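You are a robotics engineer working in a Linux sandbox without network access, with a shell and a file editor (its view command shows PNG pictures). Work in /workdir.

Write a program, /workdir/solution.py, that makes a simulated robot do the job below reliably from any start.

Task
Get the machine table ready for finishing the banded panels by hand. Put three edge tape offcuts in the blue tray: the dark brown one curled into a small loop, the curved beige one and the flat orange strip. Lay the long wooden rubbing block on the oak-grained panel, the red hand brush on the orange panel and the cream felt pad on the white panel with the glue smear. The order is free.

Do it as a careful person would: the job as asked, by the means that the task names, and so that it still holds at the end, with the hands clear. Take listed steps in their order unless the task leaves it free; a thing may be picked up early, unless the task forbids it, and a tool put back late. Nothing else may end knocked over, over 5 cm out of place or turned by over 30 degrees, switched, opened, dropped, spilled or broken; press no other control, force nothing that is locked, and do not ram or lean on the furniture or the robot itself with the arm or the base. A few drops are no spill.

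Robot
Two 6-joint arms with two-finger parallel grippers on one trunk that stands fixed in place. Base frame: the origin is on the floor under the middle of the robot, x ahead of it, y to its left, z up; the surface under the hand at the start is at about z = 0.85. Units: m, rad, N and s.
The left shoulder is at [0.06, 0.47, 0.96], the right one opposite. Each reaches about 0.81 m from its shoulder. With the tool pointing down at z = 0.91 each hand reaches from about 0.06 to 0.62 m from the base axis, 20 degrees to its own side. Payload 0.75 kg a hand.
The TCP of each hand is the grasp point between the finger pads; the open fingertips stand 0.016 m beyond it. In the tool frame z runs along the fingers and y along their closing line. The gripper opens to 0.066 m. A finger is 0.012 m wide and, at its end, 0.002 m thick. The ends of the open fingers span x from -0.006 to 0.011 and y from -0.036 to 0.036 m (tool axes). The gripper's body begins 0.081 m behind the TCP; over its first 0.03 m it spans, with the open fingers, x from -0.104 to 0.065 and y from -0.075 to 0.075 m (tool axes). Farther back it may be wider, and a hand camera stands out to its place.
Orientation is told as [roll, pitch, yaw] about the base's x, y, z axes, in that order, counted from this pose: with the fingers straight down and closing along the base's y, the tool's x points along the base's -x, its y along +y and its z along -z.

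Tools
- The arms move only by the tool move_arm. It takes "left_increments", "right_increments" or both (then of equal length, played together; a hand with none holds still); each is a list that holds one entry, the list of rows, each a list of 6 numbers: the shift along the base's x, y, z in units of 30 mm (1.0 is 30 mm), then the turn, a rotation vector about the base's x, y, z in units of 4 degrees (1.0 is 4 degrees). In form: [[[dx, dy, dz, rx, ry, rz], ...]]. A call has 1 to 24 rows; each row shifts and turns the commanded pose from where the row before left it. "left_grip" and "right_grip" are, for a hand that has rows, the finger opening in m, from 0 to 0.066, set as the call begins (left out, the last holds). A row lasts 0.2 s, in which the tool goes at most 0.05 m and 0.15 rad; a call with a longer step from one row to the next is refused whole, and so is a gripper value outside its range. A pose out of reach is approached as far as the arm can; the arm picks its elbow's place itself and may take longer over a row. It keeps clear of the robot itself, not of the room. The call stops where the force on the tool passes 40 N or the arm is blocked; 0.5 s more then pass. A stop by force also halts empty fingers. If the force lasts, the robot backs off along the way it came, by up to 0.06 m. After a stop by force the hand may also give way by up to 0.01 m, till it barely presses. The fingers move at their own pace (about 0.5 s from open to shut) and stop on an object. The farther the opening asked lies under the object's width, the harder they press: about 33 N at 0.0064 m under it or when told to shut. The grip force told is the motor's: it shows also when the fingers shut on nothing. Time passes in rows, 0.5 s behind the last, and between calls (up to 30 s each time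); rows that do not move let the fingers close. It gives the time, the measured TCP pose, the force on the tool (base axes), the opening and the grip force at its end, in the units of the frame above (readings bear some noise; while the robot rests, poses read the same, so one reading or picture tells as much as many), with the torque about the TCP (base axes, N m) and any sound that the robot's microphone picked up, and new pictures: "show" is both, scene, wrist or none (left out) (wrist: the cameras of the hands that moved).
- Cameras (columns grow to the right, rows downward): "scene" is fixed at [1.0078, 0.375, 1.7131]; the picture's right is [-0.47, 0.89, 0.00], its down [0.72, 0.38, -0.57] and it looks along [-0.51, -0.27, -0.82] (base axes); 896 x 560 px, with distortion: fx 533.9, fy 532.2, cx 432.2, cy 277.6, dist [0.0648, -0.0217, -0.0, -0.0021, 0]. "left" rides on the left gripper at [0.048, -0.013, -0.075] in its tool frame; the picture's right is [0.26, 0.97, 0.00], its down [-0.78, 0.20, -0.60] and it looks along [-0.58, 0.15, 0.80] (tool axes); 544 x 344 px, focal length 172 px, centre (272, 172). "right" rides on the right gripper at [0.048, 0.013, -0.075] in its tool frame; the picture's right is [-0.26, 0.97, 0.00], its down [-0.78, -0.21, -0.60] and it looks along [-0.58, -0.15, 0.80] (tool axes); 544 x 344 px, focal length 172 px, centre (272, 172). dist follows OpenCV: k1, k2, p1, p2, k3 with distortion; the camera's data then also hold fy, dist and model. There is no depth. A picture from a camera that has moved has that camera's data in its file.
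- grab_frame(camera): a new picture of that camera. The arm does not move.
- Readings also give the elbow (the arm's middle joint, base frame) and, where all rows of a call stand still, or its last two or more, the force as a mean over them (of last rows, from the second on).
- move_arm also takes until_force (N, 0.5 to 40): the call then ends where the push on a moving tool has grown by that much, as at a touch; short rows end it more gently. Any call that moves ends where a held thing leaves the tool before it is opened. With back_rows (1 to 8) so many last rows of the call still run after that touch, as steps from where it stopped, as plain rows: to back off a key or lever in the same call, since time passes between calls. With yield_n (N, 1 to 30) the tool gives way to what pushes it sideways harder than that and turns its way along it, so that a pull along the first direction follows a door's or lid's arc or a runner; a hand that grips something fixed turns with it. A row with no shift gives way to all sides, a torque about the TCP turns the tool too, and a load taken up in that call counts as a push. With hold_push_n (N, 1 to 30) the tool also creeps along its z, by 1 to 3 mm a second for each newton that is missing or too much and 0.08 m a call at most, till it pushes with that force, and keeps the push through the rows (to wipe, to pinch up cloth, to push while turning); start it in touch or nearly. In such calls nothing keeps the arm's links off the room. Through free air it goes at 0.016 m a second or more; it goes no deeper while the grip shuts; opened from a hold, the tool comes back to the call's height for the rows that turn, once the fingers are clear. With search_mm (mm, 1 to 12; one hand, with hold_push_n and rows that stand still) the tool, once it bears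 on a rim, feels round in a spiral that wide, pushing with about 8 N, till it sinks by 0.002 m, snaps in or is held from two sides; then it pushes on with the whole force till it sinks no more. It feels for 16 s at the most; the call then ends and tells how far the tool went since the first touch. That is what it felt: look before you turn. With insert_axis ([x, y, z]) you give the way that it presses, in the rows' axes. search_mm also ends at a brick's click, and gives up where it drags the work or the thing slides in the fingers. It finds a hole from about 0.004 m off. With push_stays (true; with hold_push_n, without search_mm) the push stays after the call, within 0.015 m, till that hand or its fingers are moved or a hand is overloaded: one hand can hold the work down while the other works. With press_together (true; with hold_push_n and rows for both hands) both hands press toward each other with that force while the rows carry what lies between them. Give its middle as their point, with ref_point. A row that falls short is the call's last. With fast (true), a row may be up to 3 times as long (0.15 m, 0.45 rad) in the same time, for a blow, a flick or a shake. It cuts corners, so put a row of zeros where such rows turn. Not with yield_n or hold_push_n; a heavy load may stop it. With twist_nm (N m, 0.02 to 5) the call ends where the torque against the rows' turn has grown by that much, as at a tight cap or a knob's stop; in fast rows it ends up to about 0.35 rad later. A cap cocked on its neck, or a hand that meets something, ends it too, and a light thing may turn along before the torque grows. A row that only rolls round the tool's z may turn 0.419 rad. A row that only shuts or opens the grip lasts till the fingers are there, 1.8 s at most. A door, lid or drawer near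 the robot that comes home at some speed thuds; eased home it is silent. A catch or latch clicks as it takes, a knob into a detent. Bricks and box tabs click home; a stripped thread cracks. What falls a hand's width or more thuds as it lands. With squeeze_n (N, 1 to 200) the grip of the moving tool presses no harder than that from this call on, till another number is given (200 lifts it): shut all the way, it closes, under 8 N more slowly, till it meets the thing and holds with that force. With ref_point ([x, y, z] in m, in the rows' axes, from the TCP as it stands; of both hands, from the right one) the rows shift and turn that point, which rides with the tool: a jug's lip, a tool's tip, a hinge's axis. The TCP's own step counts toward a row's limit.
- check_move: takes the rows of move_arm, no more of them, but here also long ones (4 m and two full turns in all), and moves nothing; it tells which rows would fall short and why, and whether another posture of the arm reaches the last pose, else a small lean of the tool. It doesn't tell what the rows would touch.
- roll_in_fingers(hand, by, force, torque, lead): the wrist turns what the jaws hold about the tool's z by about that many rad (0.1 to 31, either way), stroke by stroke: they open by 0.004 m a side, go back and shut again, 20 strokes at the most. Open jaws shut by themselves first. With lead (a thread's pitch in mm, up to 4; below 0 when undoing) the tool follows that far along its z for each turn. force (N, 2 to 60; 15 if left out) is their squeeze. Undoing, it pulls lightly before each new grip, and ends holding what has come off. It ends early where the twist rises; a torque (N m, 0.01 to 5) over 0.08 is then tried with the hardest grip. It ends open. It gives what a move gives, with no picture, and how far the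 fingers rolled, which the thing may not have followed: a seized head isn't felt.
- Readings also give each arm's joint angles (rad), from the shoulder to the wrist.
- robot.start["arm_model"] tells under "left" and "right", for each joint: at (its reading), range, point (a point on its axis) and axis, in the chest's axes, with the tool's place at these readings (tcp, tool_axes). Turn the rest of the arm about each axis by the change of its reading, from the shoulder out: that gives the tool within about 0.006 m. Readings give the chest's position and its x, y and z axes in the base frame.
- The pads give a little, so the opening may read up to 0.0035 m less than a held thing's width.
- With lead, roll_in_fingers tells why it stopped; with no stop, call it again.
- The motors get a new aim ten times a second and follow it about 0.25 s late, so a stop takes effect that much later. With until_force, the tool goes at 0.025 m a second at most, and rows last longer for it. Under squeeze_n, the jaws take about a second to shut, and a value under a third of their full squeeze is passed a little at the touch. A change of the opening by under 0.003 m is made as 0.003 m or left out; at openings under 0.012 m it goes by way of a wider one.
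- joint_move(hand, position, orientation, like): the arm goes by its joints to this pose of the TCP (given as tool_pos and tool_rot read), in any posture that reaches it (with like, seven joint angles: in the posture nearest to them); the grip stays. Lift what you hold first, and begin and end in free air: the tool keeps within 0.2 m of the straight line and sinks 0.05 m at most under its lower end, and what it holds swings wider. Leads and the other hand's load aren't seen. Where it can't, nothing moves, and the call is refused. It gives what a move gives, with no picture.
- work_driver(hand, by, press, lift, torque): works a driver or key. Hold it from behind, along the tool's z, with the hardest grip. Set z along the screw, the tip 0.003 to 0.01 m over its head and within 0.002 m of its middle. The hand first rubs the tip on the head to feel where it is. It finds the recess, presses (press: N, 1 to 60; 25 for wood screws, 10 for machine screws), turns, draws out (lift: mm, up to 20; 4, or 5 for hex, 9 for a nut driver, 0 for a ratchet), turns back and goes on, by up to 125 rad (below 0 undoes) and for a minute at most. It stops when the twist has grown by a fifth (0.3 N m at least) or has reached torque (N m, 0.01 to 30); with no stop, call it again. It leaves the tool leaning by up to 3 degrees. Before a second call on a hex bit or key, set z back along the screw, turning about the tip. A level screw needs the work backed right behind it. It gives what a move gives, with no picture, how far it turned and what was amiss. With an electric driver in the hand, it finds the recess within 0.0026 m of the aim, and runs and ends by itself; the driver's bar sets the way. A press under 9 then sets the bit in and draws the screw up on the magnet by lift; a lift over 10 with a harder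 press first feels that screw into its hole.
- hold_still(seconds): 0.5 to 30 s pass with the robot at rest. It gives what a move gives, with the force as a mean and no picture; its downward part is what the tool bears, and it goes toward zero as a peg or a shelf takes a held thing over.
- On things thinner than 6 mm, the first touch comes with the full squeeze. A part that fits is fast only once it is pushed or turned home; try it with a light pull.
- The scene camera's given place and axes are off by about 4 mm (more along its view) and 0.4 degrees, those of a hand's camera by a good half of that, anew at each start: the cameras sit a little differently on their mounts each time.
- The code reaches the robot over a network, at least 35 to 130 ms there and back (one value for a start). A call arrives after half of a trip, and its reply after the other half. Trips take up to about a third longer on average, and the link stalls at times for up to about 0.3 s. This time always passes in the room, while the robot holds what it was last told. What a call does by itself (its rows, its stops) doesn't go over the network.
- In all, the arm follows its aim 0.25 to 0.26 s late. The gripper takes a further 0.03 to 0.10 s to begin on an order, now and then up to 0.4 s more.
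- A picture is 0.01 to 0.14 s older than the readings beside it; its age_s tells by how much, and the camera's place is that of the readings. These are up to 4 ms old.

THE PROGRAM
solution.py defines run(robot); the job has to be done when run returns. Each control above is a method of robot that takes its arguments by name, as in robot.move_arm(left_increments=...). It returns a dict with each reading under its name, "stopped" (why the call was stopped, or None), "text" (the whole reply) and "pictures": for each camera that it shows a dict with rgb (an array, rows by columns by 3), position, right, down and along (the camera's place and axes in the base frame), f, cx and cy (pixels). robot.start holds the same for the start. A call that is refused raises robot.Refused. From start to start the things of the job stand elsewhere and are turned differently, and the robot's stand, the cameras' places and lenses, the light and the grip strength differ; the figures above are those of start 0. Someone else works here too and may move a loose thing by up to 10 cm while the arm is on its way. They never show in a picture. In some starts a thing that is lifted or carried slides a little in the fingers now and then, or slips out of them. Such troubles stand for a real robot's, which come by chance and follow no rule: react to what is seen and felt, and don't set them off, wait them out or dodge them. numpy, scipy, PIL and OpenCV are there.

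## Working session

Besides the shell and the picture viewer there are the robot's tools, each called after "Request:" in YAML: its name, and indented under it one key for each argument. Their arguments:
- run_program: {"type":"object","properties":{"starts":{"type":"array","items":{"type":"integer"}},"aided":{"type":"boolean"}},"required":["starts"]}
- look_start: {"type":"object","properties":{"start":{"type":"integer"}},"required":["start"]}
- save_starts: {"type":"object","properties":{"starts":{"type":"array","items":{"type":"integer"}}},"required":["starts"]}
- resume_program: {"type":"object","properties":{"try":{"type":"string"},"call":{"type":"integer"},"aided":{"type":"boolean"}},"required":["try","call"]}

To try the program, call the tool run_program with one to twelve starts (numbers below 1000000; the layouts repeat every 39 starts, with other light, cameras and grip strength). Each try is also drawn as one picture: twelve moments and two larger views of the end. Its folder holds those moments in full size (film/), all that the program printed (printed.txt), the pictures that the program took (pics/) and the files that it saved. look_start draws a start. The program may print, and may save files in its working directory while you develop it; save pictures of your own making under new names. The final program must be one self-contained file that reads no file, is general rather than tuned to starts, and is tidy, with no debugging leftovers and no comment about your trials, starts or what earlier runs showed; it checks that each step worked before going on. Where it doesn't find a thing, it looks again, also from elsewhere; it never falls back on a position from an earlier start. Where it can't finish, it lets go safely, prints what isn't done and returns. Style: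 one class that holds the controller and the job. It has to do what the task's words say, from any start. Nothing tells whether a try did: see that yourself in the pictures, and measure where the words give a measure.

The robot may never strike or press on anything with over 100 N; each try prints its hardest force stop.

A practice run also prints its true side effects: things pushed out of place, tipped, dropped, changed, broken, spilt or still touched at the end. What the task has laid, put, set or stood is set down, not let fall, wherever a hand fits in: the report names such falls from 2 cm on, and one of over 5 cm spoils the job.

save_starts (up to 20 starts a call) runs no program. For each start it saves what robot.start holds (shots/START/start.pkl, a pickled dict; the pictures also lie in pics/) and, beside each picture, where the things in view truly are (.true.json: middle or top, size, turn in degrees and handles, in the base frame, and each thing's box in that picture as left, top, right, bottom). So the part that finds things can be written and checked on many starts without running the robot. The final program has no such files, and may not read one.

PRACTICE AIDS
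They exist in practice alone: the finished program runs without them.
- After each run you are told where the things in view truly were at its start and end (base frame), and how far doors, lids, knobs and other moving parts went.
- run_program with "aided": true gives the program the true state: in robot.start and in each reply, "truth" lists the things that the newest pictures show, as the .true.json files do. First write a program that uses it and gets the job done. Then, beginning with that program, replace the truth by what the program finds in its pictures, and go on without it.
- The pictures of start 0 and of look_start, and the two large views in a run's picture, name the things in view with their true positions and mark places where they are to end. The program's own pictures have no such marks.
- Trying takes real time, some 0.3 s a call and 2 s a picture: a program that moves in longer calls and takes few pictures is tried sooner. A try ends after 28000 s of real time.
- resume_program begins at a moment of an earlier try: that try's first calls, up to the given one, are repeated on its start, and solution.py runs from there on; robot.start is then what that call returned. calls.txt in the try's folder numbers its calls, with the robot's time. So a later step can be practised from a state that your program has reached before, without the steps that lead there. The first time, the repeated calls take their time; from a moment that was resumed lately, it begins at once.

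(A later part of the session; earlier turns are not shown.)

```bash
cd /workdir; cat src/p3.py src/p4.py
```

```text
# ---------------------------------------------------------------- the arms

SHOULDERS = {'left': np.array([0.06, 0.47, 0.96]), 'right': np.array([0.06, -0.47, 0.96])}
UPPER_ARM, FOREARM, HAND = 0.3059, 0.2999, 0.1997
LONGEST_SPAN = 0.597  # shoulder to wrist; a straighter arm reads wild forces
STICTION = np.array([0.005, 0.017, 0.012, 0.005, 0.007, 0.004])  # rad that each joint trails its aim
DOWN = np.diag([-1.0, 1.0, -1.0])
FINGERTIP = np.array([0.0033, 0.0, 0.016])


def joints_for(hand, frames):
    """Waist, shoulder, elbow, forearm roll, wrist bend and wrist roll, and the span from shoulder to wrist."""
    along, closing = frames[..., :3, 2], frames[..., :3, 1]
    x, y, z = np.moveaxis(frames[..., :3, 3] - HAND * along - SHOULDERS[hand], -1, 0)
    waist, radius = np.arctan2(y, x), np.hypot(x, y)
    span = np.hypot(radius, z)
    usable = np.clip(span, 0.05, LONGEST_SPAN)
    lean = np.arctan2(radius, z) - np.arccos((UPPER_ARM ** 2 + usable ** 2 - FOREARM ** 2) / (2 * UPPER_ARM * usable))
    bend = np.arccos((usable ** 2 - UPPER_ARM ** 2 - FOREARM ** 2) / (2 * UPPER_ARM * FOREARM))
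    level = np.sin(lean + bend)
    forearm = np.stack([level * np.cos(waist), level * np.sin(waist), np.cos(lean + bend)], axis=-1)
    elbow_axis = np.stack([-np.sin(waist), np.cos(waist), 0 * waist], axis=-1)
    wrist_axis = unit(np.cross(forearm, along))

    def angle(start, end, axis):
        return np.arctan2(np.sum(np.cross(start, end) * axis, axis=-1), np.sum(start * end, axis=-1))

    return np.stack([waist, lean, bend, angle(elbow_axis, wrist_axis, forearm), angle(forearm, along, wrist_axis),
                     angle(wrist_axis, closing, along)], axis=-1), span


def frame_for(hand, joints):
    frame = pose(position=SHOULDERS[hand])
    for angle, axis, length in zip(joints, (2, 1, 1, 2, 1, 2), (0, UPPER_ARM, FOREARM, 0, HAND, 0)):
        frame = frame @ pose(turn(angle * np.eye(3)[axis])) @ pose(position=length * UP)
    return frame


def posture_cost(hand, frames):
    """How awkward the tool poses, and those a little above them, are for the arm; infinite if out of reach."""
    joints, span = joints_for(hand, raised(frames, 0.04))
    limits = ramp(span, 0.565, 0.592), ramp(joints[..., 2], 2.3, 2.6), ramp(abs(joints[..., 3]), 0.3, 1.5), \
        ramp(joints[..., 4], 2.0, 2.13), ramp(joints[..., 4], 0.5, 0.25), ramp(abs(joints[..., 5]), 2.3, 2.9)
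    return np.where(np.max(limits, axis=0) < 1, 1.5 * np.sum(np.square(limits), axis=0), np.inf)


def tool_pose(x, y, z, yaw, tilt=0.0):
    """The tool with its fingertips at that point, closing across yaw and leaning toward it by tilt."""
    return flat(x, y, yaw, z + 0.008) @ pose(turn([0, -tilt, 0]) @ DOWN) @ pose(position=0.008 * UP - FINGERTIP)


def finger_points(opening):
    """Points on both fingers, in the tool's axes."""
    tip, root = FINGERS[1].solids[0][:4], FINGERS[1].solids[1][4:]
    tip, root = (np.vstack([ring, (ring + np.roll(ring, 1, axis=0))[1::2] / 2]) for ring in (tip, root))
    points = np.vstack([tip + share * (root - tip) for share in np.linspace(0, 1, 7)]) + (0, opening / 2, 0)
    return np.vstack([points, points * (1, -1, 1)])


PALM_POINTS = np.vstack([combinations(np.linspace(-0.104, 0.065, 8), np.linspace(-0.075, 0.075, 7), [-0.081]),
                         combinations([-0.021, 0.032], [-0.06, -0.03, 0, 0.03, 0.06], [-0.06]),
                         combinations([-0.1, 0, 0.1], [-0.075, 0, 0.075], [-0.13]),
                         combinations([-0.05, 0.05], [-0.05, 0.05], [-HAND])])


def hand_points(opening):
    return np.vstack([finger_points(opening), PALM_POINTS])


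# ---------------------------------------------------------------- free space

CELL = 0.003
GRID = combinations(np.arange(0.05, 0.95, CELL), np.arange(-0.75, 0.75, CELL)).reshape(300, 500, 2)


def cells(points):
    index = np.round((points[..., :2] - GRID[0, 0]) / CELL).astype(int)
    return np.clip(index[..., 0], 0, GRID.shape[0] - 1), np.clip(index[..., 1], 0, GRID.shape[1] - 1)


def height_map(things, clutter):
    heights = clutter.copy()
    for thing in things:
        for solid in thing.shape.solids:
            corners = apply(thing.pose, solid)
            mask = np.zeros(heights.shape, np.uint8)
            cv2.fillConvexPoly(mask, cv2.convexHull(np.int32(cells(corners)[::-1]).T.copy()), 1)
            heights = np.maximum(heights, mask * np.float32(corners[:, 2].max()))
    return heights


def distance_field(heights, floor):
    """A function that tells how far points are from whatever rises above the floor."""
    levels = np.arange(floor + 0.004, TABLE + 0.25, CELL)
    field = [np.full(heights.shape, 1.0, np.float32)]
    for level in levels:
        beside = cv2.distanceTransform(np.uint8(heights < level), cv2.DIST_L2, 5) * CELL - CELL / 2
        field.append(np.minimum(beside, field[-1] + CELL))
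    field = np.array(field[1:])
    return lambda points: field[(np.clip((points[..., 2] - levels[0]) / CELL, 0, len(levels) - 1).astype(int),) + cells(points)]


def crowding(distances, wanted):
    """The cost of the least of each row of distances being under the wanted one."""
    least = distances.min(axis=-1)
    return 3 * ramp(least, wanted, 0) ** 2 + 10 * np.mean(distances <= 0, axis=-1) ** 0.3


def clutter_heights(views, things, edge):
    """How high dark or gaudy things that are no part of the job may stand, as far as no view rules it out."""
    columns = at_height(GRID[::4, ::4], TABLE)
    points = columns + np.arange(0.0, 0.18, 0.01)[:, None, None, None] * UP
    filled, seen = np.ones(points.shape[:-1], bool), np.zeros(columns.shape[:-1], bool)
    for view in views:
        red, yellow, light = np.moveaxis(view.tint, -1, 0)
        odd = (light - 3 * np.maximum(red, 0) < -0.65) | (np.hypot(red, yellow) > 0.3)
        odd = np.uint8(odd & (cv2.dilate(silhouettes(view, things), np.ones((9, 9))) == 0))
        odd = cv2.morphologyEx(cv2.morphologyEx(odd, cv2.MORPH_OPEN, np.ones((3, 3))), cv2.MORPH_CLOSE, np.ones((25, 25)))
        pixels = project(view, points)
        shown = sample(view.clear, pixels) > 0.99
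        filled &= ~shown | (sample(odd, pixels) > 0)
        seen |= shown[0]
    filled[1:] = np.logical_and.accumulate(filled[1:], axis=0)
    tops = 0.01 * filled[1:].sum(axis=0) * (filled[0] & seen & (apply(np.linalg.inv(edge), columns)[..., 0] > 0.03))
    tops = cv2.morphologyEx(np.float32(tops), cv2.MORPH_OPEN, np.ones((2, 2)))
    return TABLE + cv2.resize(cv2.dilate(tops, np.ones((3, 3))), GRID.shape[1::-1], interpolation=cv2.INTER_NEAREST)


def find_edge(view):
    """The pose of the table's near edge: x points onto the table, y runs along the edge."""
    red, yellow, light = np.moveaxis(view.tint, -1, 0)
    bare = ramp(np.hypot(red, yellow), 0.06, 0.03) * ramp(light, -0.7, -0.2)
    xs, ys = np.arange(0.12, 0.4, 0.001), np.arange(-0.35, 0.35, 0.005)
    best = (-np.inf, None)
    for yaw in np.arange(-8, 8.1, 0.25) * DEG:
        points = apply(flat(0, 0, yaw, TABLE), at_height(combinations(xs, ys), 0))
        profile = sample(bare, project(view, points)).reshape(len(xs), len(ys)).mean(axis=1)
        rise = np.convolve(profile, [1, 1, 1, 1, 0, -1, -1, -1, -1], 'same') * ramp(xs, 0.0, 0.4) * (xs > xs[5])
        if rise.max() > best[0]:
            best = (rise.max(), flat(0, 0, yaw, TABLE) @ flat(xs[rise.argmax()], 0, 0))
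    return best[1]


# ---------------------------------------------------------------- choosing grips and places

OVERHANG = 0.022  # how far the flat strip is slid out over the table's edge


def grasps(thing, holds, tips, distance):
    """Ways to take the thing, cheapest first; a way's grasp is the tool's pose in the thing's axes."""
    form = thing.shape
    rows = [(hold, flip, tilt) for hold in holds for flip in (0, np.pi) for tilt in np.arange(-25, 51, 5) * DEG]
    local = np.array([tool_pose(x, y, tips, yaw + flip, tilt) for (x, y, yaw, _), flip, tilt in rows])
    costs = np.array([hold[3] + 1.5 * tilt ** 2 for hold, _, tilt in rows])
    palms = apply(local, PALM_POINTS)
    outside = (np.einsum('gnk,pfk->gnpf', palms, form.planes[..., :3]) + form.planes[..., 3]).max(axis=3).min(axis=2)
    costs += crowding(np.minimum(outside, palms[..., 2]), 0.02)
    frames = thing.pose @ local
    costs += 0.3 * (1 + frames[:, 0, 0])  # the camera should face the table
    tight = np.array([crowding(distance(apply(frames, hand_points(opening))), 0.012) + 0.3 * k
                      for k, opening in enumerate(form.openings)])
    costs += tight.min(axis=0)
    ways = [SimpleNamespace(cost=cost, hand=hand, grasp=grasp, opening=form.openings[k]) for hand in SHOULDERS
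            for cost, grasp, k in zip(costs + posture_cost(hand, frames), local, tight.argmin(axis=0))]
    return sorted((way for way in ways if np.isfinite(way.cost)), key=lambda way: way.cost)


def spots_on(support, thing, heights, shared):
    """Poses for the thing on the support, with their costs; if shared, it should keep to one side."""
    half, floor = support.shape.size[:2] / 2, SUPPORTS[support.name]
    x, y, yaw = combinations(np.linspace(-0.7, 0.7, 19), np.linspace(-0.7, 0.7, 15), np.arange(0, 360, 7.5) * DEG).T
    local = flat(x * half[0], y * half[1], yaw, floor)
    points = apply(local, thing.shape.underside)
    margins = (half - abs(points[..., :2])).min(axis=2)
    margin = margins[:, thing.shape.underside[:, 2] < 0.002].min(axis=1)
    costs = (0.5 if support.name == 'tray' else 3.0) * (x ** 2 + y ** 2)
    costs += 3 * ramp(margin, 0.012, -0.015) ** 2 + 3 * ramp(margins.min(axis=1), 0.005, -0.12)
    if shared:
        costs += 40 * (np.minimum(points[..., 1].max(axis=1), -points[..., 1].min(axis=1)) + 0.03)
    inside = margin > (0.004 if support.name == 'tray' else -0.015)
    frames, distance = support.pose @ local[inside], distance_field(heights, TABLE + floor)
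    costs = costs[inside] + crowding(distance(apply(frames, thing.shape.underside)), 0.007)
    return SimpleNamespace(base=support, poses=frames, costs=costs, distance=distance)


def spots_on_table(edge, goal, thing, heights):
    """Free poses on the table from which to take the thing anew, best in front of its goal."""
    x, y, yaw = combinations(np.arange(0.06, 0.3, 0.02), np.arange(-0.3, 0.4, 0.02), np.arange(0, 360, 15) * DEG).T
    local, distance = flat(x, y, yaw), distance_field(heights, TABLE)
    points, frames = apply(local, thing.shape.underside), edge.pose @ local
    costs = 12 + 15 * np.hypot(x - 0.1, frames[:, 1, 3] - goal.pose[1, 3]) + 5 * (points[..., 0].min(axis=1) < 0.01)
    costs += 2 * crowding(distance(apply(edge.pose, points)), 0.02)
    return SimpleNamespace(base=edge, poses=frames, costs=costs, distance=distance)


def spot_costs(hand, tools, opening, spots, start):
    """The cost of each spot, given the tool's pose there and where it comes from."""
    turning = abs(joints_for(hand, tools)[0][:, 5] - joints_for(hand, start)[0][5])
    costs = spots.costs + posture_cost(hand, tools) + 0.15 * turning + 0.2 * (1 + tools[:, 0, 0])
    costs += np.linalg.norm(tools[:, :2, 3] - start[:2, 3], axis=1)
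    order = np.argsort(costs)
    costs[order[300:]] = np.inf
    costs[order[:300]] += crowding(spots.distance(apply(tools[order[:300]], hand_points(opening))), 0.01)
    return costs


def plan_carry(thing, ways, choices):
    """The cheapest of the ways to take the thing, counting the best spot among the choices that it allows."""
    best = SimpleNamespace(cost=np.inf)
    for spots in choices:
        for way in ways:
            if way.cost + spots.costs.min() < best.cost:
                cost = way.cost + spot_costs(way.hand, spots.poses @ way.grasp, thing.shape.openings[-1], spots,
                                             thing.pose @ way.grasp).min()
                if cost < best.cost:
                    best = SimpleNamespace(cost=cost, way=way)
    return best


def plan_laying(held, tool, choices):
    """The best spot for a held thing: its base, and the thing's pose in the base's axes, pitched if need be."""
    best = SimpleNamespace(cost=np.inf)
    form, grasp = held.thing.shape, np.linalg.inv(held.grip)
    for spots in choices:
        for pitch in np.array([0, 4, -4, 8, -8, 15, -15, 25, -25, 40, -40, 60, -60]) * DEG:
            pitched = pose(turn(pitch * grasp[:3, 1]))
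            lowest = apply(pitched, np.vstack(form.solids))[:, 2].min()
            pitched = raised(pitched, -lowest)
            cost = 250 * max(-lowest, 0) + 5 * crowding(apply(pitched @ grasp, PALM_POINTS)[:, 2], 0.012)
            if cost + spots.costs.min() < best.cost:
                costs = cost + spot_costs(held.hand, spots.poses @ pitched @ grasp, form.openings[-1], spots, tool)
                if costs.min() < best.cost:
                    local = np.linalg.inv(spots.base.pose) @ spots.poses[costs.argmin()] @ pitched
                    best = SimpleNamespace(cost=costs.min(), base=spots.base, local=local)
    return best


def plan_slide(strip, edge, heights):
    """A way to take the strip by its trailing half, and the poses to slide it through till it overhangs the edge."""
    distance = distance_field(heights, TABLE)
    best = SimpleNamespace(cost=np.inf)
    exits = np.arange(-0.4, 0.4, 0.015)
    for way in grasps(strip, holds_along([-0.016, 0.016], cost=0), 0.0, distance)[:40]:
        if way.cost > best.cost:
            break
        ends = edge.pose @ flat(0.035 - OVERHANG, exits, 0 if way.grasp[0, 3] > 0 else np.pi)
        points = np.vstack([strip.shape.underside, apply(way.grasp, hand_points(0.03)[::2])])
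        spin = between(strip.pose, ends[0])[5]
        rolls = joints_for(way.hand, ends @ way.grasp)[0][:, 5] - joints_for(way.hand, strip.pose @ way.grasp)[0][5]
        costs = way.cost + posture_cost(way.hand, ends @ way.grasp) + 0.5 * abs(spin) + 9 * (abs(rolls + spin) > np.pi)
        costs += 3 * np.linalg.norm(ends[:, :2, 3] - strip.pose[:2, 3], axis=1)
        costs += crowding(distance(apply(ends, points)), 0.04)
        for k in np.argsort(costs)[:8]:
            for share, aside in combinations([0.25, 0.5, 0.75], [0, -0.03, 0.03, -0.07, 0.07]):
                x, y = strip.pose[:2, 3] + share * (ends[k, :2, 3] - strip.pose[:2, 3]) + (0, aside)
                via = flat(x, y, yaw_of(ends[k]), TABLE)
                path = np.array(line(strip.pose, via, 0.01, 0.15) + line(via, ends[k], 0.01))
                gaps = distance(apply(path, points))
                cost = costs[k] + 5 * abs(aside) + 0.5 * crowding(gaps, 0.02).sum()
                if cost < best.cost:
                    best = SimpleNamespace(cost=cost, way=way, stops=[via, ends[k]])
    return best
```

```bash
cd /workdir; cat src/p5.py
```

```text
# ---------------------------------------------------------------- the job

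STILL = [0.0] * 6
ROW_UNITS = np.repeat([0.03, 4 * DEG], 3)
PARKING = {'left': tool_pose(0.3, 0.4, 1.06, -35 * DEG, 30 * DEG), 'right': tool_pose(0.3, -0.4, 1.06, 35 * DEG, 30 * DEG)}
VIEWPOINTS = [(0.42, -0.2), (0.42, 0.15), (0.27, 0.05), (0.27, -0.2), (0.3, 0.35), (0.55, -0.3), (0.55, 0.3)]
WIDE_OPEN = 0.066
MOST_TRIES = 6


class Job:
    """The controller for both arms, and the job that it does with them.

    A step that does not work out raises RuntimeError; the job then looks round and plans anew.
    """

    def __init__(self, robot):
        self.robot, self.reply = robot, robot.start
        self.error = {hand: np.zeros(6) for hand in SHOULDERS}  # from the tool's read pose to its seen one
        self.lead = {hand: np.zeros(6) for hand in SHOULDERS}  # how far the aim runs ahead of each joint
        self.mounts, self.table_tints = {}, {}
        self.scene_camera = self.edge = self.held = None
        self.clutter = np.full(GRID.shape[:2], TABLE, np.float32)
        self.things, self.seen, self.laid = {}, set(), set()
        self.tries = dict.fromkeys(GOALS, 0)

    # ------------------------------------------------------------ moving

    def reading(self, hand):
        rotation = Rotation.from_euler('xyz', self.reply[hand + '_tool_rot']).as_matrix() @ DOWN
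        return pose(rotation, self.reply[hand + '_tool_pos'])

    def tool(self, hand):
        return nudged(self.reading(hand), self.error[hand])

    def width(self, hand):
        return self.reply[hand + '_width']

    def command(self, hand, rows, grip=None, **options):
        """Send rows of steps, in m and rad, and keep track of what the hand holds."""
        if grip is not None:
            options[hand + '_grip'] = float(min(grip, WIDE_OPEN))
        for first in range(0, len(rows), 24):
            options[hand + '_increments'] = [(np.array(rows[first:first + 24]) / ROW_UNITS).tolist()]
            try:
                self.reply = self.robot.move_arm(**options)
            except self.robot.Refused as refusal:
                raise RuntimeError(f'a move was refused: {refusal}') from refusal
            if self.held:
                self.held.thing.pose = self.tool(self.held.hand) @ self.held.grip
            if self.reply['stopped']:
                self.lead[hand] = np.zeros(6)
                if self.held and 'left the tool' in self.reply['stopped']:
                    self.forget_load()
                raise RuntimeError(self.reply['stopped'])

    def follow(self, hand, frames, **options):
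        """Take the tool through the poses, each joint's aim leading it by its stiction."""
        joints = joints_for(hand, self.reading(hand))[0]
        aim, rows = frame_for(hand, joints + self.lead[hand]), []
        for frame in frames:
            change = (joints_for(hand, nudged(frame, -self.error[hand]))[0] - joints + np.pi) % (2 * np.pi) - np.pi
            joints = joints + change
            self.lead[hand] = np.clip(self.lead[hand] + 8 * change, -STICTION, STICTION)
            for ahead in line(aim, frame_for(hand, joints + self.lead[hand]), 0.045, 0.14):
                rows.append(between(aim, ahead))
                aim = ahead
        self.command(hand, rows, **options)

    def settle(self, hand, target, rounds=4, shift=0.0015):
        """Go straight to the target and correct what is missing, but do not lean on what is touched."""
        for _ in range(rounds):
            self.follow(hand, line(self.tool(hand), target, 0.012, 0.06))
            if near_to(self.tool(hand), target, shift, 0.015) or self.reply[hand + '_contact_force'][2] > 14:
                break

    def rise(self, hand, height):
        self.settle(hand, raised(self.tool(hand), height), 2, 0.006)

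    def travel(self, hand, target, opening=None):
        """Go over everything in the way to above the target: a load as low as is safe, an empty hand well clear."""
        start = self.tool(hand)
        first, last = (joints_for(hand, nudged(frame, -self.error[hand]))[0] for frame in (start, target))
        count = int(max(abs(last - first) * [24, 16, 10, 9, 9, 9])) + 2
        frames = np.array([nudged(frame_for(hand, joints), self.error[hand]) for joints in np.linspace(first, last, count)])
        points = hand_points(self.width(hand) if opening is None else opening)
        if self.held:
            points = np.vstack([points, apply(self.held.grip, self.held.thing.shape.underside)])
        cloud = apply(frames, points)
        lowest = cloud[..., 2].min(axis=1)
        heights = cv2.dilate(height_map(self.resting(), self.clutter), np.ones((17, 17)))
        level = (lowest + (heights[cells(cloud)] - cloud[..., 2]).max(axis=1)).max() + 0.022
        if not self.held:
            level = max(level + 0.01, TABLE + 0.11)
        frames = raised(frames, np.maximum(level - lowest, 0))
        self.follow(hand, line(start, frames[0]) + list(frames[1:]), grip=opening)
        self.settle(hand, frames[-1], 1)

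    def park(self, hand):
        if not near_to(self.tool(hand), PARKING[hand], 0.04, 0.2):
            self.travel(hand, PARKING[hand], WIDE_OPEN)

    def make_way_for(self, hand):
        self.park('left' if hand == 'right' else 'right')

    # ------------------------------------------------------------ seeing

    def resting(self, but=None):
        return [thing for thing in self.things.values()
                if thing.name != but and not (self.held and thing is self.held.thing)]

    def fingers(self, hand, tool):
        return [body(f'finger {side}', FINGERS[side], tool @ pose(position=(0, side * self.width(hand) / 2, 0)))
                for side in FINGERS]

    def fit(self, view, camera_play):
        """Fit the camera and the resting things to the view, and look nearby for those that have moved."""
        things = self.resting()
        for second_round in (False, True):
            before = [thing.pose for thing in things]
            sharp = [np.linalg.norm(thing.pose[:3, 3] - view.pose[:3, 3]) < 0.003 * view.focal[0] for thing in things]
            for thing, is_sharp in zip(things, sharp):
                thing.play = is_sharp * (level_play(0.002, 0.012) if thing.name in SUPPORTS else level_play(0.005, 0.08))
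            refine(view, things, [], camera_play, (14, 10, 6, 4, 3, 3))
            moved = False
            for thing, frame, is_sharp in zip(things, before, sharp):
                if thing.match < 0.5:
                    thing.pose = frame
                if thing.match < 0.6 and thing.share > 0.3 and is_sharp and not second_round:
                    moved |= self.find(thing.name, view, thing.pose)
            if not moved:
                break
        self.seen |= {thing.name for thing in things if merit_of(thing) > 0.5}

    def find(self, name, view, near=None, thorough=False):
        found = search(view, name, self.resting(but=name), near, thorough)
        if found:
            vars(self.things.setdefault(name, found)).update(vars(found))
            self.seen.add(name)
        return bool(found)

    def overview(self):
        """Bring the things and the table's edge up to date with the fixed camera."""
        picture = self.robot.grab_frame(camera='scene')['pictures']['scene']
        if self.scene_camera is None:
            view = make_view(picture, camera_pose(picture))
            for name in list(SUPPORTS) + ['brush', 'block']:
                self.find(name, view)
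            for thing in self.resting():
                thing.play = level_play(0.03, 0.05)
            refine(view, self.resting(), [], (0.008, 0.01))
            self.scene_camera = view.pose
        view = make_view(picture, self.scene_camera, self.things.values())
        self.fit(view, (0.002, 0.002))
        self.scene_camera = view.pose
        self.edge = body('edge', None, find_edge(view))
        return view

    def look(self, hand, **options):
        """See with the hand's camera where the hand, the things round it and its load are."""
        self.command(hand, [STILL], show='wrist', **options)
        picture, reading, first = self.reply['pictures'][hand], self.reading(hand), hand not in self.mounts
        if first:
            view = make_view(picture, camera_pose(picture))
            refine(view, self.fingers(hand, reading), [], (0.002, 0.001), (8, 5, 3, 3))
            self.mounts[hand] = np.linalg.inv(reading) @ view.pose
        view = make_view(picture, self.tool(hand) @ self.mounts[hand], self.things.values(), self.table_tints.get(hand))
        self.table_tints[hand] = view.table
        unhidden = view.clear * (1 - cv2.dilate(silhouettes(view, self.fingers(hand, self.tool(hand))), np.ones((5, 5))))
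        load = [self.held.thing] if self.held else []
        view.clear = unhidden * (1 - cv2.dilate(silhouettes(view, load), np.ones((15, 15))))
        aim_camera(view, self.resting(), (8 if first else 5) * DEG)
        self.fit(view, (0.015, 0.03) if first else (0.005, 0.03))
        self.error[hand] = between(reading, view.pose @ np.linalg.inv(self.mounts[hand]))
        view.clear = unhidden
        if self.held:
            self.see_load(view)
        return view

    def see_load(self, view):
        """See how the held thing sits in the fingers: it can slide and swing between them."""
        thing, tool = self.held.thing, self.tool(self.held.hand)
        thing.pose = tool @ self.held.grip
        spins = tool[:3, :3] * (0.04, 0.15, 0.04)
        thing.play = np.block([[tool[:3, :3] * (0.006, 0.001, 0.005), np.cross(spins.T, thing.pose[:3, 3] - tool[:3, 3]).T],
                               [np.zeros((3, 3)), spins]])
        refine(view, [thing], [], spans=(20, 14, 10, 6, 4, 3, 3))
        if thing.match > 0.45:
            self.held.grip = np.linalg.inv(tool) @ thing.pose
        thing.pose = tool @ self.held.grip

    def survey(self):
        """Park both hands and find all things, looking from more places for those that stay unseen."""
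        first = not self.mounts
        self.seen = set()
        for hand in SHOULDERS:
            self.park(hand)
        views = [self.overview()]
        self.find_unseen(views)
        views += [self.look(hand) for hand in SHOULDERS]
        if first:
            self.align_to_hands(views)
        self.find_unseen(views[1:])
        self.clutter = clutter_heights(views, self.resting(), self.edge.pose)
        self.find_unseen(views, thorough=True)
        for x, y in [tuple(thing.pose[:2, 3]) for thing in self.resting() if thing.name not in self.seen] + VIEWPOINTS:
            if len(self.seen) < len(SHAPES):
                self.find_unseen([self.look_from_above(x, y)], thorough=True)

    def find_unseen(self, views, thorough=False):
        for name in SHAPES:
            for view in views:
                if name not in self.seen:
                    self.find(name, view, thorough=thorough)

    def look_from_above(self, x, y):
        hand = 'left' if y > 0 else 'right'
        away = np.array([x, y]) - SHOULDERS[hand][:2]
        x, y = SHOULDERS[hand][:2] + unit(away) * np.clip(np.linalg.norm(away) + 0.01, 0.3, 0.66)
        self.make_way_for(hand)
        self.travel(hand, tool_pose(x, y, TABLE + 0.14, np.arctan2(away[1], away[0]),
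                                    35 * DEG * ramp(np.linalg.norm(away), 0.4, 0.66)), WIDE_OPEN)
        return self.look(hand)

    def align_to_hands(self, views):
        """Shift all that was seen so that it agrees with the hands' readings, which are truer than the fixed camera."""
        shift = -np.mean(list(self.error.values()), axis=0) * (1, 1, 0, 0, 0, 0)
        for item in self.resting() + views + [self.edge]:
            item.pose = nudged(item.pose, shift)
        self.scene_camera = views[0].pose
        self.error = {hand: error + shift for hand, error in self.error.items()}

    # ------------------------------------------------------------ handling

    def choices(self, thing):
        """The spots on the thing's goal and, for when those are out of reach, on the table."""
        goal, heights = self.things[GOALS[thing.name]], height_map(self.resting(but=thing.name), self.clutter)
        shared = thing.name in ('curve', 'loop') and not self.laid & {'curve', 'loop'}
        return [spots_on(goal, thing, heights, shared), spots_on_table(self.edge, goal, thing, heights)]

    def plan(self, thing):
        """How to take the thing. The flat strip can only be taken where it overhangs, so it is first slid there."""
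        heights, holds = height_map(self.resting(but=thing.name), self.clutter), thing.shape.holds
        if thing.name == 'strip':
            holds = holds[apply(np.linalg.inv(self.edge.pose) @ thing.pose, at_height(holds[:, :2], 0))[:, 0] < -0.008]
            if not len(holds):
                return plan_slide(thing, self.edge, heights)
        ways = grasps(thing, holds, thing.shape.tips, distance_field(heights, thing.pose[2, 3]))
        return plan_carry(thing, ways, self.choices(thing))

    def reach_for(self, thing, way, short=0.0):
        """Bring the open fingers round the thing, correcting by sight on the way down."""
        hand, planned = way.hand, thing.pose
        self.make_way_for(hand)
        self.travel(hand, planned @ way.grasp, way.opening)
        above = thing.shape.size[2] + 0.016 - (way.grasp @ np.r_[FINGERTIP, 1])[2]
        for height in (above, above, short):
            self.look(hand)
            if thing.match < 0.5 or thing.share < 0.15:
                raise RuntimeError(f'the {thing.name} is not where it was seen')
            if not near_to(planned, thing.pose, 0.012, 0.2):
                raise RuntimeError(f'the {thing.name} has moved')
            if near_to(self.tool(hand), raised(thing.pose @ way.grasp, above), 0.004, 0.04):
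                height = short
            self.settle(hand, raised(thing.pose @ way.grasp, height))
            if height == short:
                break
        if not near_to(self.tool(hand), raised(thing.pose @ way.grasp, short), 0.006, 0.1):
            raise RuntimeError(f'the fingers did not get round the {thing.name}')

    def close_on(self, thing, way, opening, **options):
        """Shut the fingers, which brings the thing to the middle between them."""
        self.command(way.hand, [STILL] * 4, grip=opening, **options)
        if self.width(way.hand) < thing.shape.width - 0.004 or self.width(way.hand) < opening + 0.0005 > 0.01:
            raise RuntimeError(f'the fingers shut beside the {thing.name}')
        missed = np.linalg.inv(self.tool(way.hand)) @ thing.pose @ way.grasp
        grip = pose(position=missed[:3, 3] * (1, 0, 1)) @ np.linalg.inv(way.grasp)
        self.held = SimpleNamespace(hand=way.hand, thing=thing, grip=grip)
        self.laid.discard(thing.name)

    def forget_load(self):
        """The thing has left the fingers and should lie level below where it was."""
        thing, self.held = self.held.thing, None
        x, y = thing.pose[:2, 3]
        thing.pose = flat(x, y, yaw_of(thing.pose), floor_height(self.resting(), thing.pose[None, :3, 3])[0])

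    def release(self):
        hand, form = self.held.hand, self.held.thing.shape
        self.forget_load()
        self.command(hand, [STILL] * 3, grip=max(self.width(hand) + 0.012, 0.013))
        self.rise(hand, form.size[2] + 0.045)

    def put_down_here(self):
        """Lower the held thing on to whatever is under it, and let go."""
        hand, thing = self.held.hand, self.held.thing
        points = np.vstack([apply(thing.pose, thing.shape.underside), apply(self.tool(hand), hand_points(self.width(hand)))])
        gap = (points[:, 2] - height_map(self.resting(), self.clutter)[cells(points)]).min()
        self.settle(hand, raised(self.tool(hand), -max(gap, 0)))
        self.release()

    def pick(self, thing, way):
        self.reach_for(thing, way)
        self.close_on(thing, way, thing.shape.shut)
        self.rise(way.hand, 0.03)
        self.look(way.hand)
        if thing.match < 0.45 and thing.shape.width < 0.005:
            self.put_down_here()
            raise RuntimeError(f'the {thing.name} is not seen in the fingers')

    def lay(self):
        """Carry the held thing to its goal and set it down there."""
        hand, thing, grip = self.held.hand, self.held.thing, self.held.grip
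        spot = plan_laying(self.held, self.tool(hand), self.choices(thing))
        if not np.isfinite(spot.cost):
            self.put_down_here()
            raise RuntimeError(f'there is no place within reach for the {thing.name}')
        base, planned = spot.base, spot.base.pose
        self.travel(hand, planned @ spot.local @ np.linalg.inv(grip))
        for height in (0.014, -0.001):
            self.look(hand)
            if (base.share > 0.15 and base.match < 0.4) or not near_to(planned, base.pose, 0.012, 0.1):
                raise RuntimeError(f'the {base.name} has moved')
            if not near_to(grip, self.held.grip, 0.012, 0.15):
                raise RuntimeError(f'the {thing.name} has shifted in the fingers')
            target = base.pose @ spot.local @ np.linalg.inv(self.held.grip)
            self.settle(hand, raised(target, height))
        if not near_to(self.tool(hand), target, 0.01, 0.15):
            raise RuntimeError(f'the {thing.name} did not get down to its place')
        self.release()
        self.laid.add(thing.name)
        self.look(hand)
        if thing.match < 0.45:
            raise RuntimeError(f'the {thing.name} is not seen where it was laid')

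    def slide(self, strip, plan):
        """Guide the strip between the fingertips, which stay on the table, until it overhangs the edge."""
        hand, gently = plan.way.hand, {'hold_push_n': 5}
        self.reach_for(strip, plan.way, short=0.002)
        self.command(hand, [STILL] * 4, **gently)
        self.close_on(strip, plan.way, 0.0205, **gently)
        via, end = plan.stops
        try:
            for stop in [via, nudged(end, np.r_[0.025 * self.edge.pose[:3, 0], 0, 0, 0])] + 4 * [end]:
                step = between(strip.pose, stop) * (1, 1, 0, 0, 0, 1)
                if abs(step[0]) < 0.003 and abs(step[1]) < 0.01 and abs(step[5]) < 0.15:
                    continue
                frames = [self.tool(hand)] + [frame @ np.linalg.inv(self.held.grip)
                                              for frame in line(strip.pose, nudged(strip.pose, step), 0.01)]
                self.command(hand, [between(*pair) for pair in zip(frames, frames[1:])], **gently)
                self.look(hand, **gently)
                if strip.match < 0.45:
                    raise RuntimeError('the strip did not come along')
        finally:
            self.lead[hand] = np.zeros(6)
            if self.held:
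                self.release()
        self.look(hand)

    # ------------------------------------------------------------ the whole job

    def is_done(self, name):
        if name not in self.laid:
            return False
        thing, goal = self.things[name], self.things[GOALS[name]]
        foot = apply(thing.pose, thing.shape.underside[thing.shape.underside[:, 2] < 0.002])
        return inset(goal, foot).min() > (-0.004 if goal.name == 'tray' else -0.025)

    def open_steps(self):
        return [name for name in GOALS if name in self.things and GOALS[name] in self.things
                and not self.is_done(name) and self.tries[name] < MOST_TRIES]

    def next_step(self):
        """The first thing that is easy to get at, else the easiest; one that has failed often waits its turn."""
        self.overview()
        options = []
        for name in self.open_steps():
            plan = self.plan(self.things[name])
            options.append((plan.cost + 3 * max(self.tries[name] - 2, 0), name, plan))
            if options[-1][0] < 8:
                break
        return min(options, key=lambda option: option[0], default=(0, None, None))[1:]

    def work(self):
        """Do one step: lay what is held, or else slide or take the next thing."""
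        if self.held:
            name = self.held.thing.name
            self.tries[name] += 0.5
            self.lay() if self.tries[name] < MOST_TRIES + 2 else self.put_down_here()
            return
        name, plan = self.next_step()
        if name:
            self.tries[name] += 0.5
            if not np.isfinite(plan.cost):
                raise RuntimeError(f'the {name} is out of reach')
            if hasattr(plan, 'stops'):
                self.slide(self.things[name], plan)
            else:
                self.pick(self.things[name], plan.way)

    def recover(self):
        """Get clear after a step that failed, and see how things stand."""
        if self.held:
            self.rise(self.held.hand, 0.01)
            self.overview()
            self.look(self.held.hand)
            return
        self.lift_hands()
        self.survey()

    def lift_hands(self):
        for hand in SHOULDERS:
            if self.tool(hand)[2, 3] < TABLE + 0.11:
                self.command(hand, [STILL] * 3, grip=max(self.width(hand) + 0.008, 0.013))
                self.rise(hand, TABLE + 0.13 - self.tool(hand)[2, 3])

    def run(self):
        step = self.survey
        for _ in range(120):
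            try:
                step()
            except RuntimeError as trouble:
                print(f'Trying again: {trouble}.')
                step = self.recover
                continue
            if self.held or self.open_steps():
                step = self.work
            elif step == self.work:
                step = self.survey
            else:
                break
        self.finish()

    def finish(self):
        """Leave the hands empty and clear, and tell what is not done."""
        try:
            if self.held:
                self.put_down_here()
            self.lift_hands()
            for hand in SHOULDERS:
                self.park(hand)
        except RuntimeError as trouble:
            print(f'The hands could not be parked: {trouble}.')
        for name, goal in GOALS.items():
            if not self.is_done(name):
                print(f'Not done: the {name} has not been laid {"in" if goal == "tray" else "on"} the {goal}.')
            elif name not in self.seen:
                print(f'Not confirmed: the {name} was laid, but is not seen at the end.')
        if all(self.is_done(name) and name in self.seen for name in GOALS):
            print('Done: all six things are seen in their places.')


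def run(robot):
    Job(robot).run()
```

```bash
cd /workdir; cat src/debug.py; cat src/build.sh; cat dev/truth.py; cat dev/tj.py; cat dev/sheet.py
```

```text
# ---------------------------------------------------------------- development logging (not in the final program)
import pickle, sys, time, copy
sys.path.insert(0, '/workdir/dev')
import truth as _truth
from PIL import Image
_REN = dict(orange='orange panel', oak='oak panel', white='white panel', arc='curve')
_log = open('log.txt', 'w')
def _p(*a): print(*a, file=_log, flush=True)
def _f(v, k=1000, d=1): return '[' + ' '.join(f'{x * k:.{d}f}' for x in v) + ']'
def _e(e): return _f(e[:3]) + _f(e[3:], 1 / DEG)
def _draw(view, things, name):
    im = np.clip(view.rgb, 0, 255).astype(np.uint8).copy()
    for t in things:
        rim = contour(view, t, list(things), 0.004)
        for u in project(view, rim.points): cv2.circle(im, tuple(np.round(u * 8).astype(int)), 5, (0, 255, 0), -1, cv2.LINE_AA, 3)
    Image.fromarray(im).save(name, quality=88)

class Logged(Job):
    n = 0
    calls = 0
    def report(self, tag, view, truth=None, extra=()):
        o = ''
        T = {_REN.get(k, k): v for k, v in _truth.norm(truth).items()} if truth else {}
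        for t in self.things.values():
            if t.share > .12:
                o += f' {t.name[:3]}:{t.match:.2f}/{t.share:.1f}'.replace('0.', '.')
                if t.name in T and t.name != 'curve':
                    d = np.hypot(*(np.array(T[t.name]['centre'][:2]) - (t.pose @ np.r_[0, 0, t.shape.size[2] / 2, 1])[:2])) * 1000
                    if d > 8: o += f'<{d:.0f}>'
        _p(f'  #{self.n} c{self.calls} {tag}{o}')
        _draw(view, list(self.things.values()) + list(extra), f'fit{self.n:03d}.jpg'); self.n += 1
    def command(self, hand, rows, grip=None, **options):
        self.calls += (len(rows) + 23) // 24
        try: super().command(hand, rows, grip, **options)
        finally:
            F = self.reply[hand + '_contact_force']
            if np.linalg.norm(F) > 22: _p('    force', F, 'c', self.calls)
    def overview(self):
        self.calls += 1
        v = super().overview(); self.report(f'scene edge {self.edge.pose[0, 3]:.4f} {yaw_of(self.edge.pose) / DEG:.1f}', v); return v
    def look(self, hand, **o):
        state = copy.deepcopy({k: v for k, v in vars(self).items() if k not in ('robot', 'reply', 'clutter', 'things', 'held')})
        state['things'] = {n: (SHAPES[n].index(t.shape) if len(SHAPES[n]) == 1 else [s is t.shape for s in SHAPES[n]].index(True), t.pose) for n, t in self.things.items()}
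        state['held'] = self.held and (self.held.hand, self.held.thing.name, self.held.grip)
        g = self.held and self.held.grip; e = self.error[hand].copy()
        try: v = super().look(hand, **o)
        finally:
            if self.reply.get('pictures'): pickle.dump((hand, state, self.reply), open(f'look{self.n:03d}.pkl', 'wb'))
        tag = f'{hand[0]} t{self.reply["clock"]:.0f} z{self.tool(hand)[2, 3]:.3f} err{_e(self.error[hand])} d{np.linalg.norm((self.error[hand] - e)[:3]) * 1000:.1f}'
        if self.held:
            a, b = np.linalg.inv(g), np.linalg.inv(self.held.grip); tag += f' dgrip{_e(between(a, b))} w{self.width(hand)}'
        self.report(tag, v, self.reply.get('truth'))
        if self.held and self.reply.get('truth'):
            T = {_REN.get(k, k): v for k, v in _truth.norm(self.reply['truth']).items()}.get(self.held.thing.name)
            t = self.held.thing; z = apply(t.pose, np.vstack(t.shape.solids))[:, 2]
            if T: _p(f'      load true tilt {T["tilt"]} z {T["foot_top_z"]} | mine tilt {np.arccos(min(t.pose[2, 2], 1)) / DEG:.0f} z {z.min():.3f} {z.max():.3f}')
        return v
    def settle(self, hand, target, rounds=4, shift=0.0015):
        c = self.calls; super().settle(hand, target, rounds, shift)
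        if rounds > 2: _p(f'    settle x{self.calls - c} miss{_e(between(target, self.tool(hand)))} F{self.reply[hand + "_contact_force"]}')
    def find(self, name, view, near=None, thorough=False):
        old = self.things[name].pose if name in self.things else None
        r = super().find(name, view, near, thorough)
        if old is not None or not r: _p('    find', name, 'near' if near is not None else '', 'thorough' if thorough else '', r, (_e(between(old, self.things[name].pose)) + f' {merit_of(self.things[name]):.2f}') if r else '')
        return r
    def plan(self, thing):
        p = super().plan(thing)
        if np.isfinite(p.cost):
            g = p.way.grasp; _p(f'PLAN {thing.name} c{self.calls} cost {p.cost:.1f} ({p.way.cost:.1f}) {p.way.hand} at {_f(g[:2, 3])} tilt {np.arctan2(-g[2, 0], -g[2, 2]) / DEG:.0f} open {p.way.opening}', [(_f(s[:2, 3]), round(yaw_of(s) / DEG)) for s in getattr(p, 'stops', [])] or '')
        else: _p('PLAN', thing.name, 'none')
        return p
    def lay(self):
        _p('LAY', self.held.thing.name, 'c', self.calls); super().lay()
    def close_on(self, thing, way, opening, **o):
        try: super().close_on(thing, way, opening, **o)
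        finally: _p('    closed', self.width(way.hand), self.reply[way.hand + '_finger_force'])
    def recover(self):
        _p('RECOVER c', self.calls, self.reply['stopped']); super().recover()
    def survey(self):
        _p('SURVEY'); super().survey()
        Image.fromarray(np.uint8(np.clip((height_map(self.resting(), self.clutter) - TABLE) / .18, 0, 1) ** .6 * 255)).save(f'map{self.n:03d}.png')


def run(robot):
    t0 = time.time(); Logged(robot).run(); _p('real time', round(time.time() - t0))
#!/bin/sh
cd /workdir/src; cat p[0-9].py > ../dev/job.py
if [ "$1" = debug ]; then cat ../dev/job.py debug.py > ../solution.py; fi
if [ "$1" = final ]; then cp ../dev/job.py ../solution.py; fi
import json,pickle,numpy as np
NAMES={'curled dark offcut':'loop','blue offcut tray':'tray','curled tape offcut':'arc','wooden rubbing block':'block','oak drawer panel':'oak','hand brush':'brush','orange shelf panel':'orange','hard felt pad':'pad','white door panel':'white'}
def norm(things):
    o={}
    for t in things:
        n=t['name']
        if n in NAMES: o[NAMES[n]]=t
        elif n=='tape offcut' and abs(t['size'][0]-0.07)<0.003: o['strip']=t
        elif n=='tape offcut': o.setdefault('others',[]).append(t)
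        else: o[n]=t
    return o
def truth(i):
    o={}
    for c in ['left','right','scene']:
        o.update(norm(json.load(open(f'/workdir/shots/{i}/pics/000_{c}.true.json'))['things']))
    return o
def start(i): return pickle.load(open(f'/workdir/shots/{i}/start.pkl','rb'))
def corners(t):
    a=np.radians(t['yaw']);u=np.array([np.cos(a),np.sin(a)]);v=np.array([-u[1],u[0]]);c=np.array(t['centre'][:2]);L,W=t['size'][:2]
    return np.array([c+u*L/2*i+v*W/2*j for i,j in[(1,1),(1,-1),(-1,-1),(-1,1)]])
from job import *
import truth as _t, pickle
from PIL import Image
np.set_printoptions(precision=4,suppress=True,linewidth=200)
REN=dict(orange='orange panel',oak='oak panel',white='white panel',arc='curve')
def things_from(T,shift=0.0005,spin=.005):
    out={}
    for n,t in T.items():
        n=REN.get(n,n)
        if n not in SHAPES: continue
        p=flat(*t['centre'][:2],np.radians(t['yaw']),t['foot_top_z'][0])
        if n=='curve': p=p@flat(-.0047,.017,.215,0)@flat(0,-.0122,0,0)
        out[n]=body(n,SHAPES[n][0],p); out[n].play=level_play(shift,spin)
    return out
def true_things(i,**k): return things_from(_t.truth(i),**k)
start=_t.start
def err(a,b):
    e=between(a.pose,b.pose); P=a.shape.period; return np.hypot(*e[:2])*1000,abs((e[5]+P/2)%P-P/2)/DEG
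def draw(view,things,blockers=(),scale=1,extra=()):
    im=cv2.resize(np.clip(view.rgb,0,255).astype(np.uint8),None,fx=scale,fy=scale,interpolation=cv2.INTER_CUBIC)
    for t in things:
        rim=contour(view,t,list(things)+list(blockers),0.004)
        for u in project(view,rim.points): cv2.circle(im,tuple(np.round((u+.5)*scale*8-4).astype(int)),5,(0,255,0),-1,cv2.LINE_AA,3)
    for P in extra:
        for u in project(view,np.atleast_2d(P)): cv2.circle(im,tuple(np.round((u+.5)*scale*8-4).astype(int)),10,(255,0,255),-1,cv2.LINE_AA,3)
    return Image.fromarray(im)
import sys
from PIL import Image, ImageDraw
def sheet(paths,out,cols,scale=1.0,crop=None,labels=None):
    ims=[Image.open(p).convert('RGB') if isinstance(p,str) else p for p in paths]
    if crop: ims=[i.crop(crop) for i in ims]
    ims=[i.resize((int(i.width*scale),int(i.height*scale)),Image.LANCZOS) for i in ims]
    w=max(i.width for i in ims);h=max(i.height for i in ims)
    rows=(len(ims)+cols-1)//cols
    S=Image.new('RGB',(w*cols,h*rows))
    d=ImageDraw.Draw(S)
    for k,i in enumerate(ims):
        S.paste(i,((k%cols)*w,(k//cols)*h))
        d.text(((k%cols)*w+3,(k//cols)*h+3),str(labels[k] if labels else k),fill=(255,255,0))
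    S.save(out)
```

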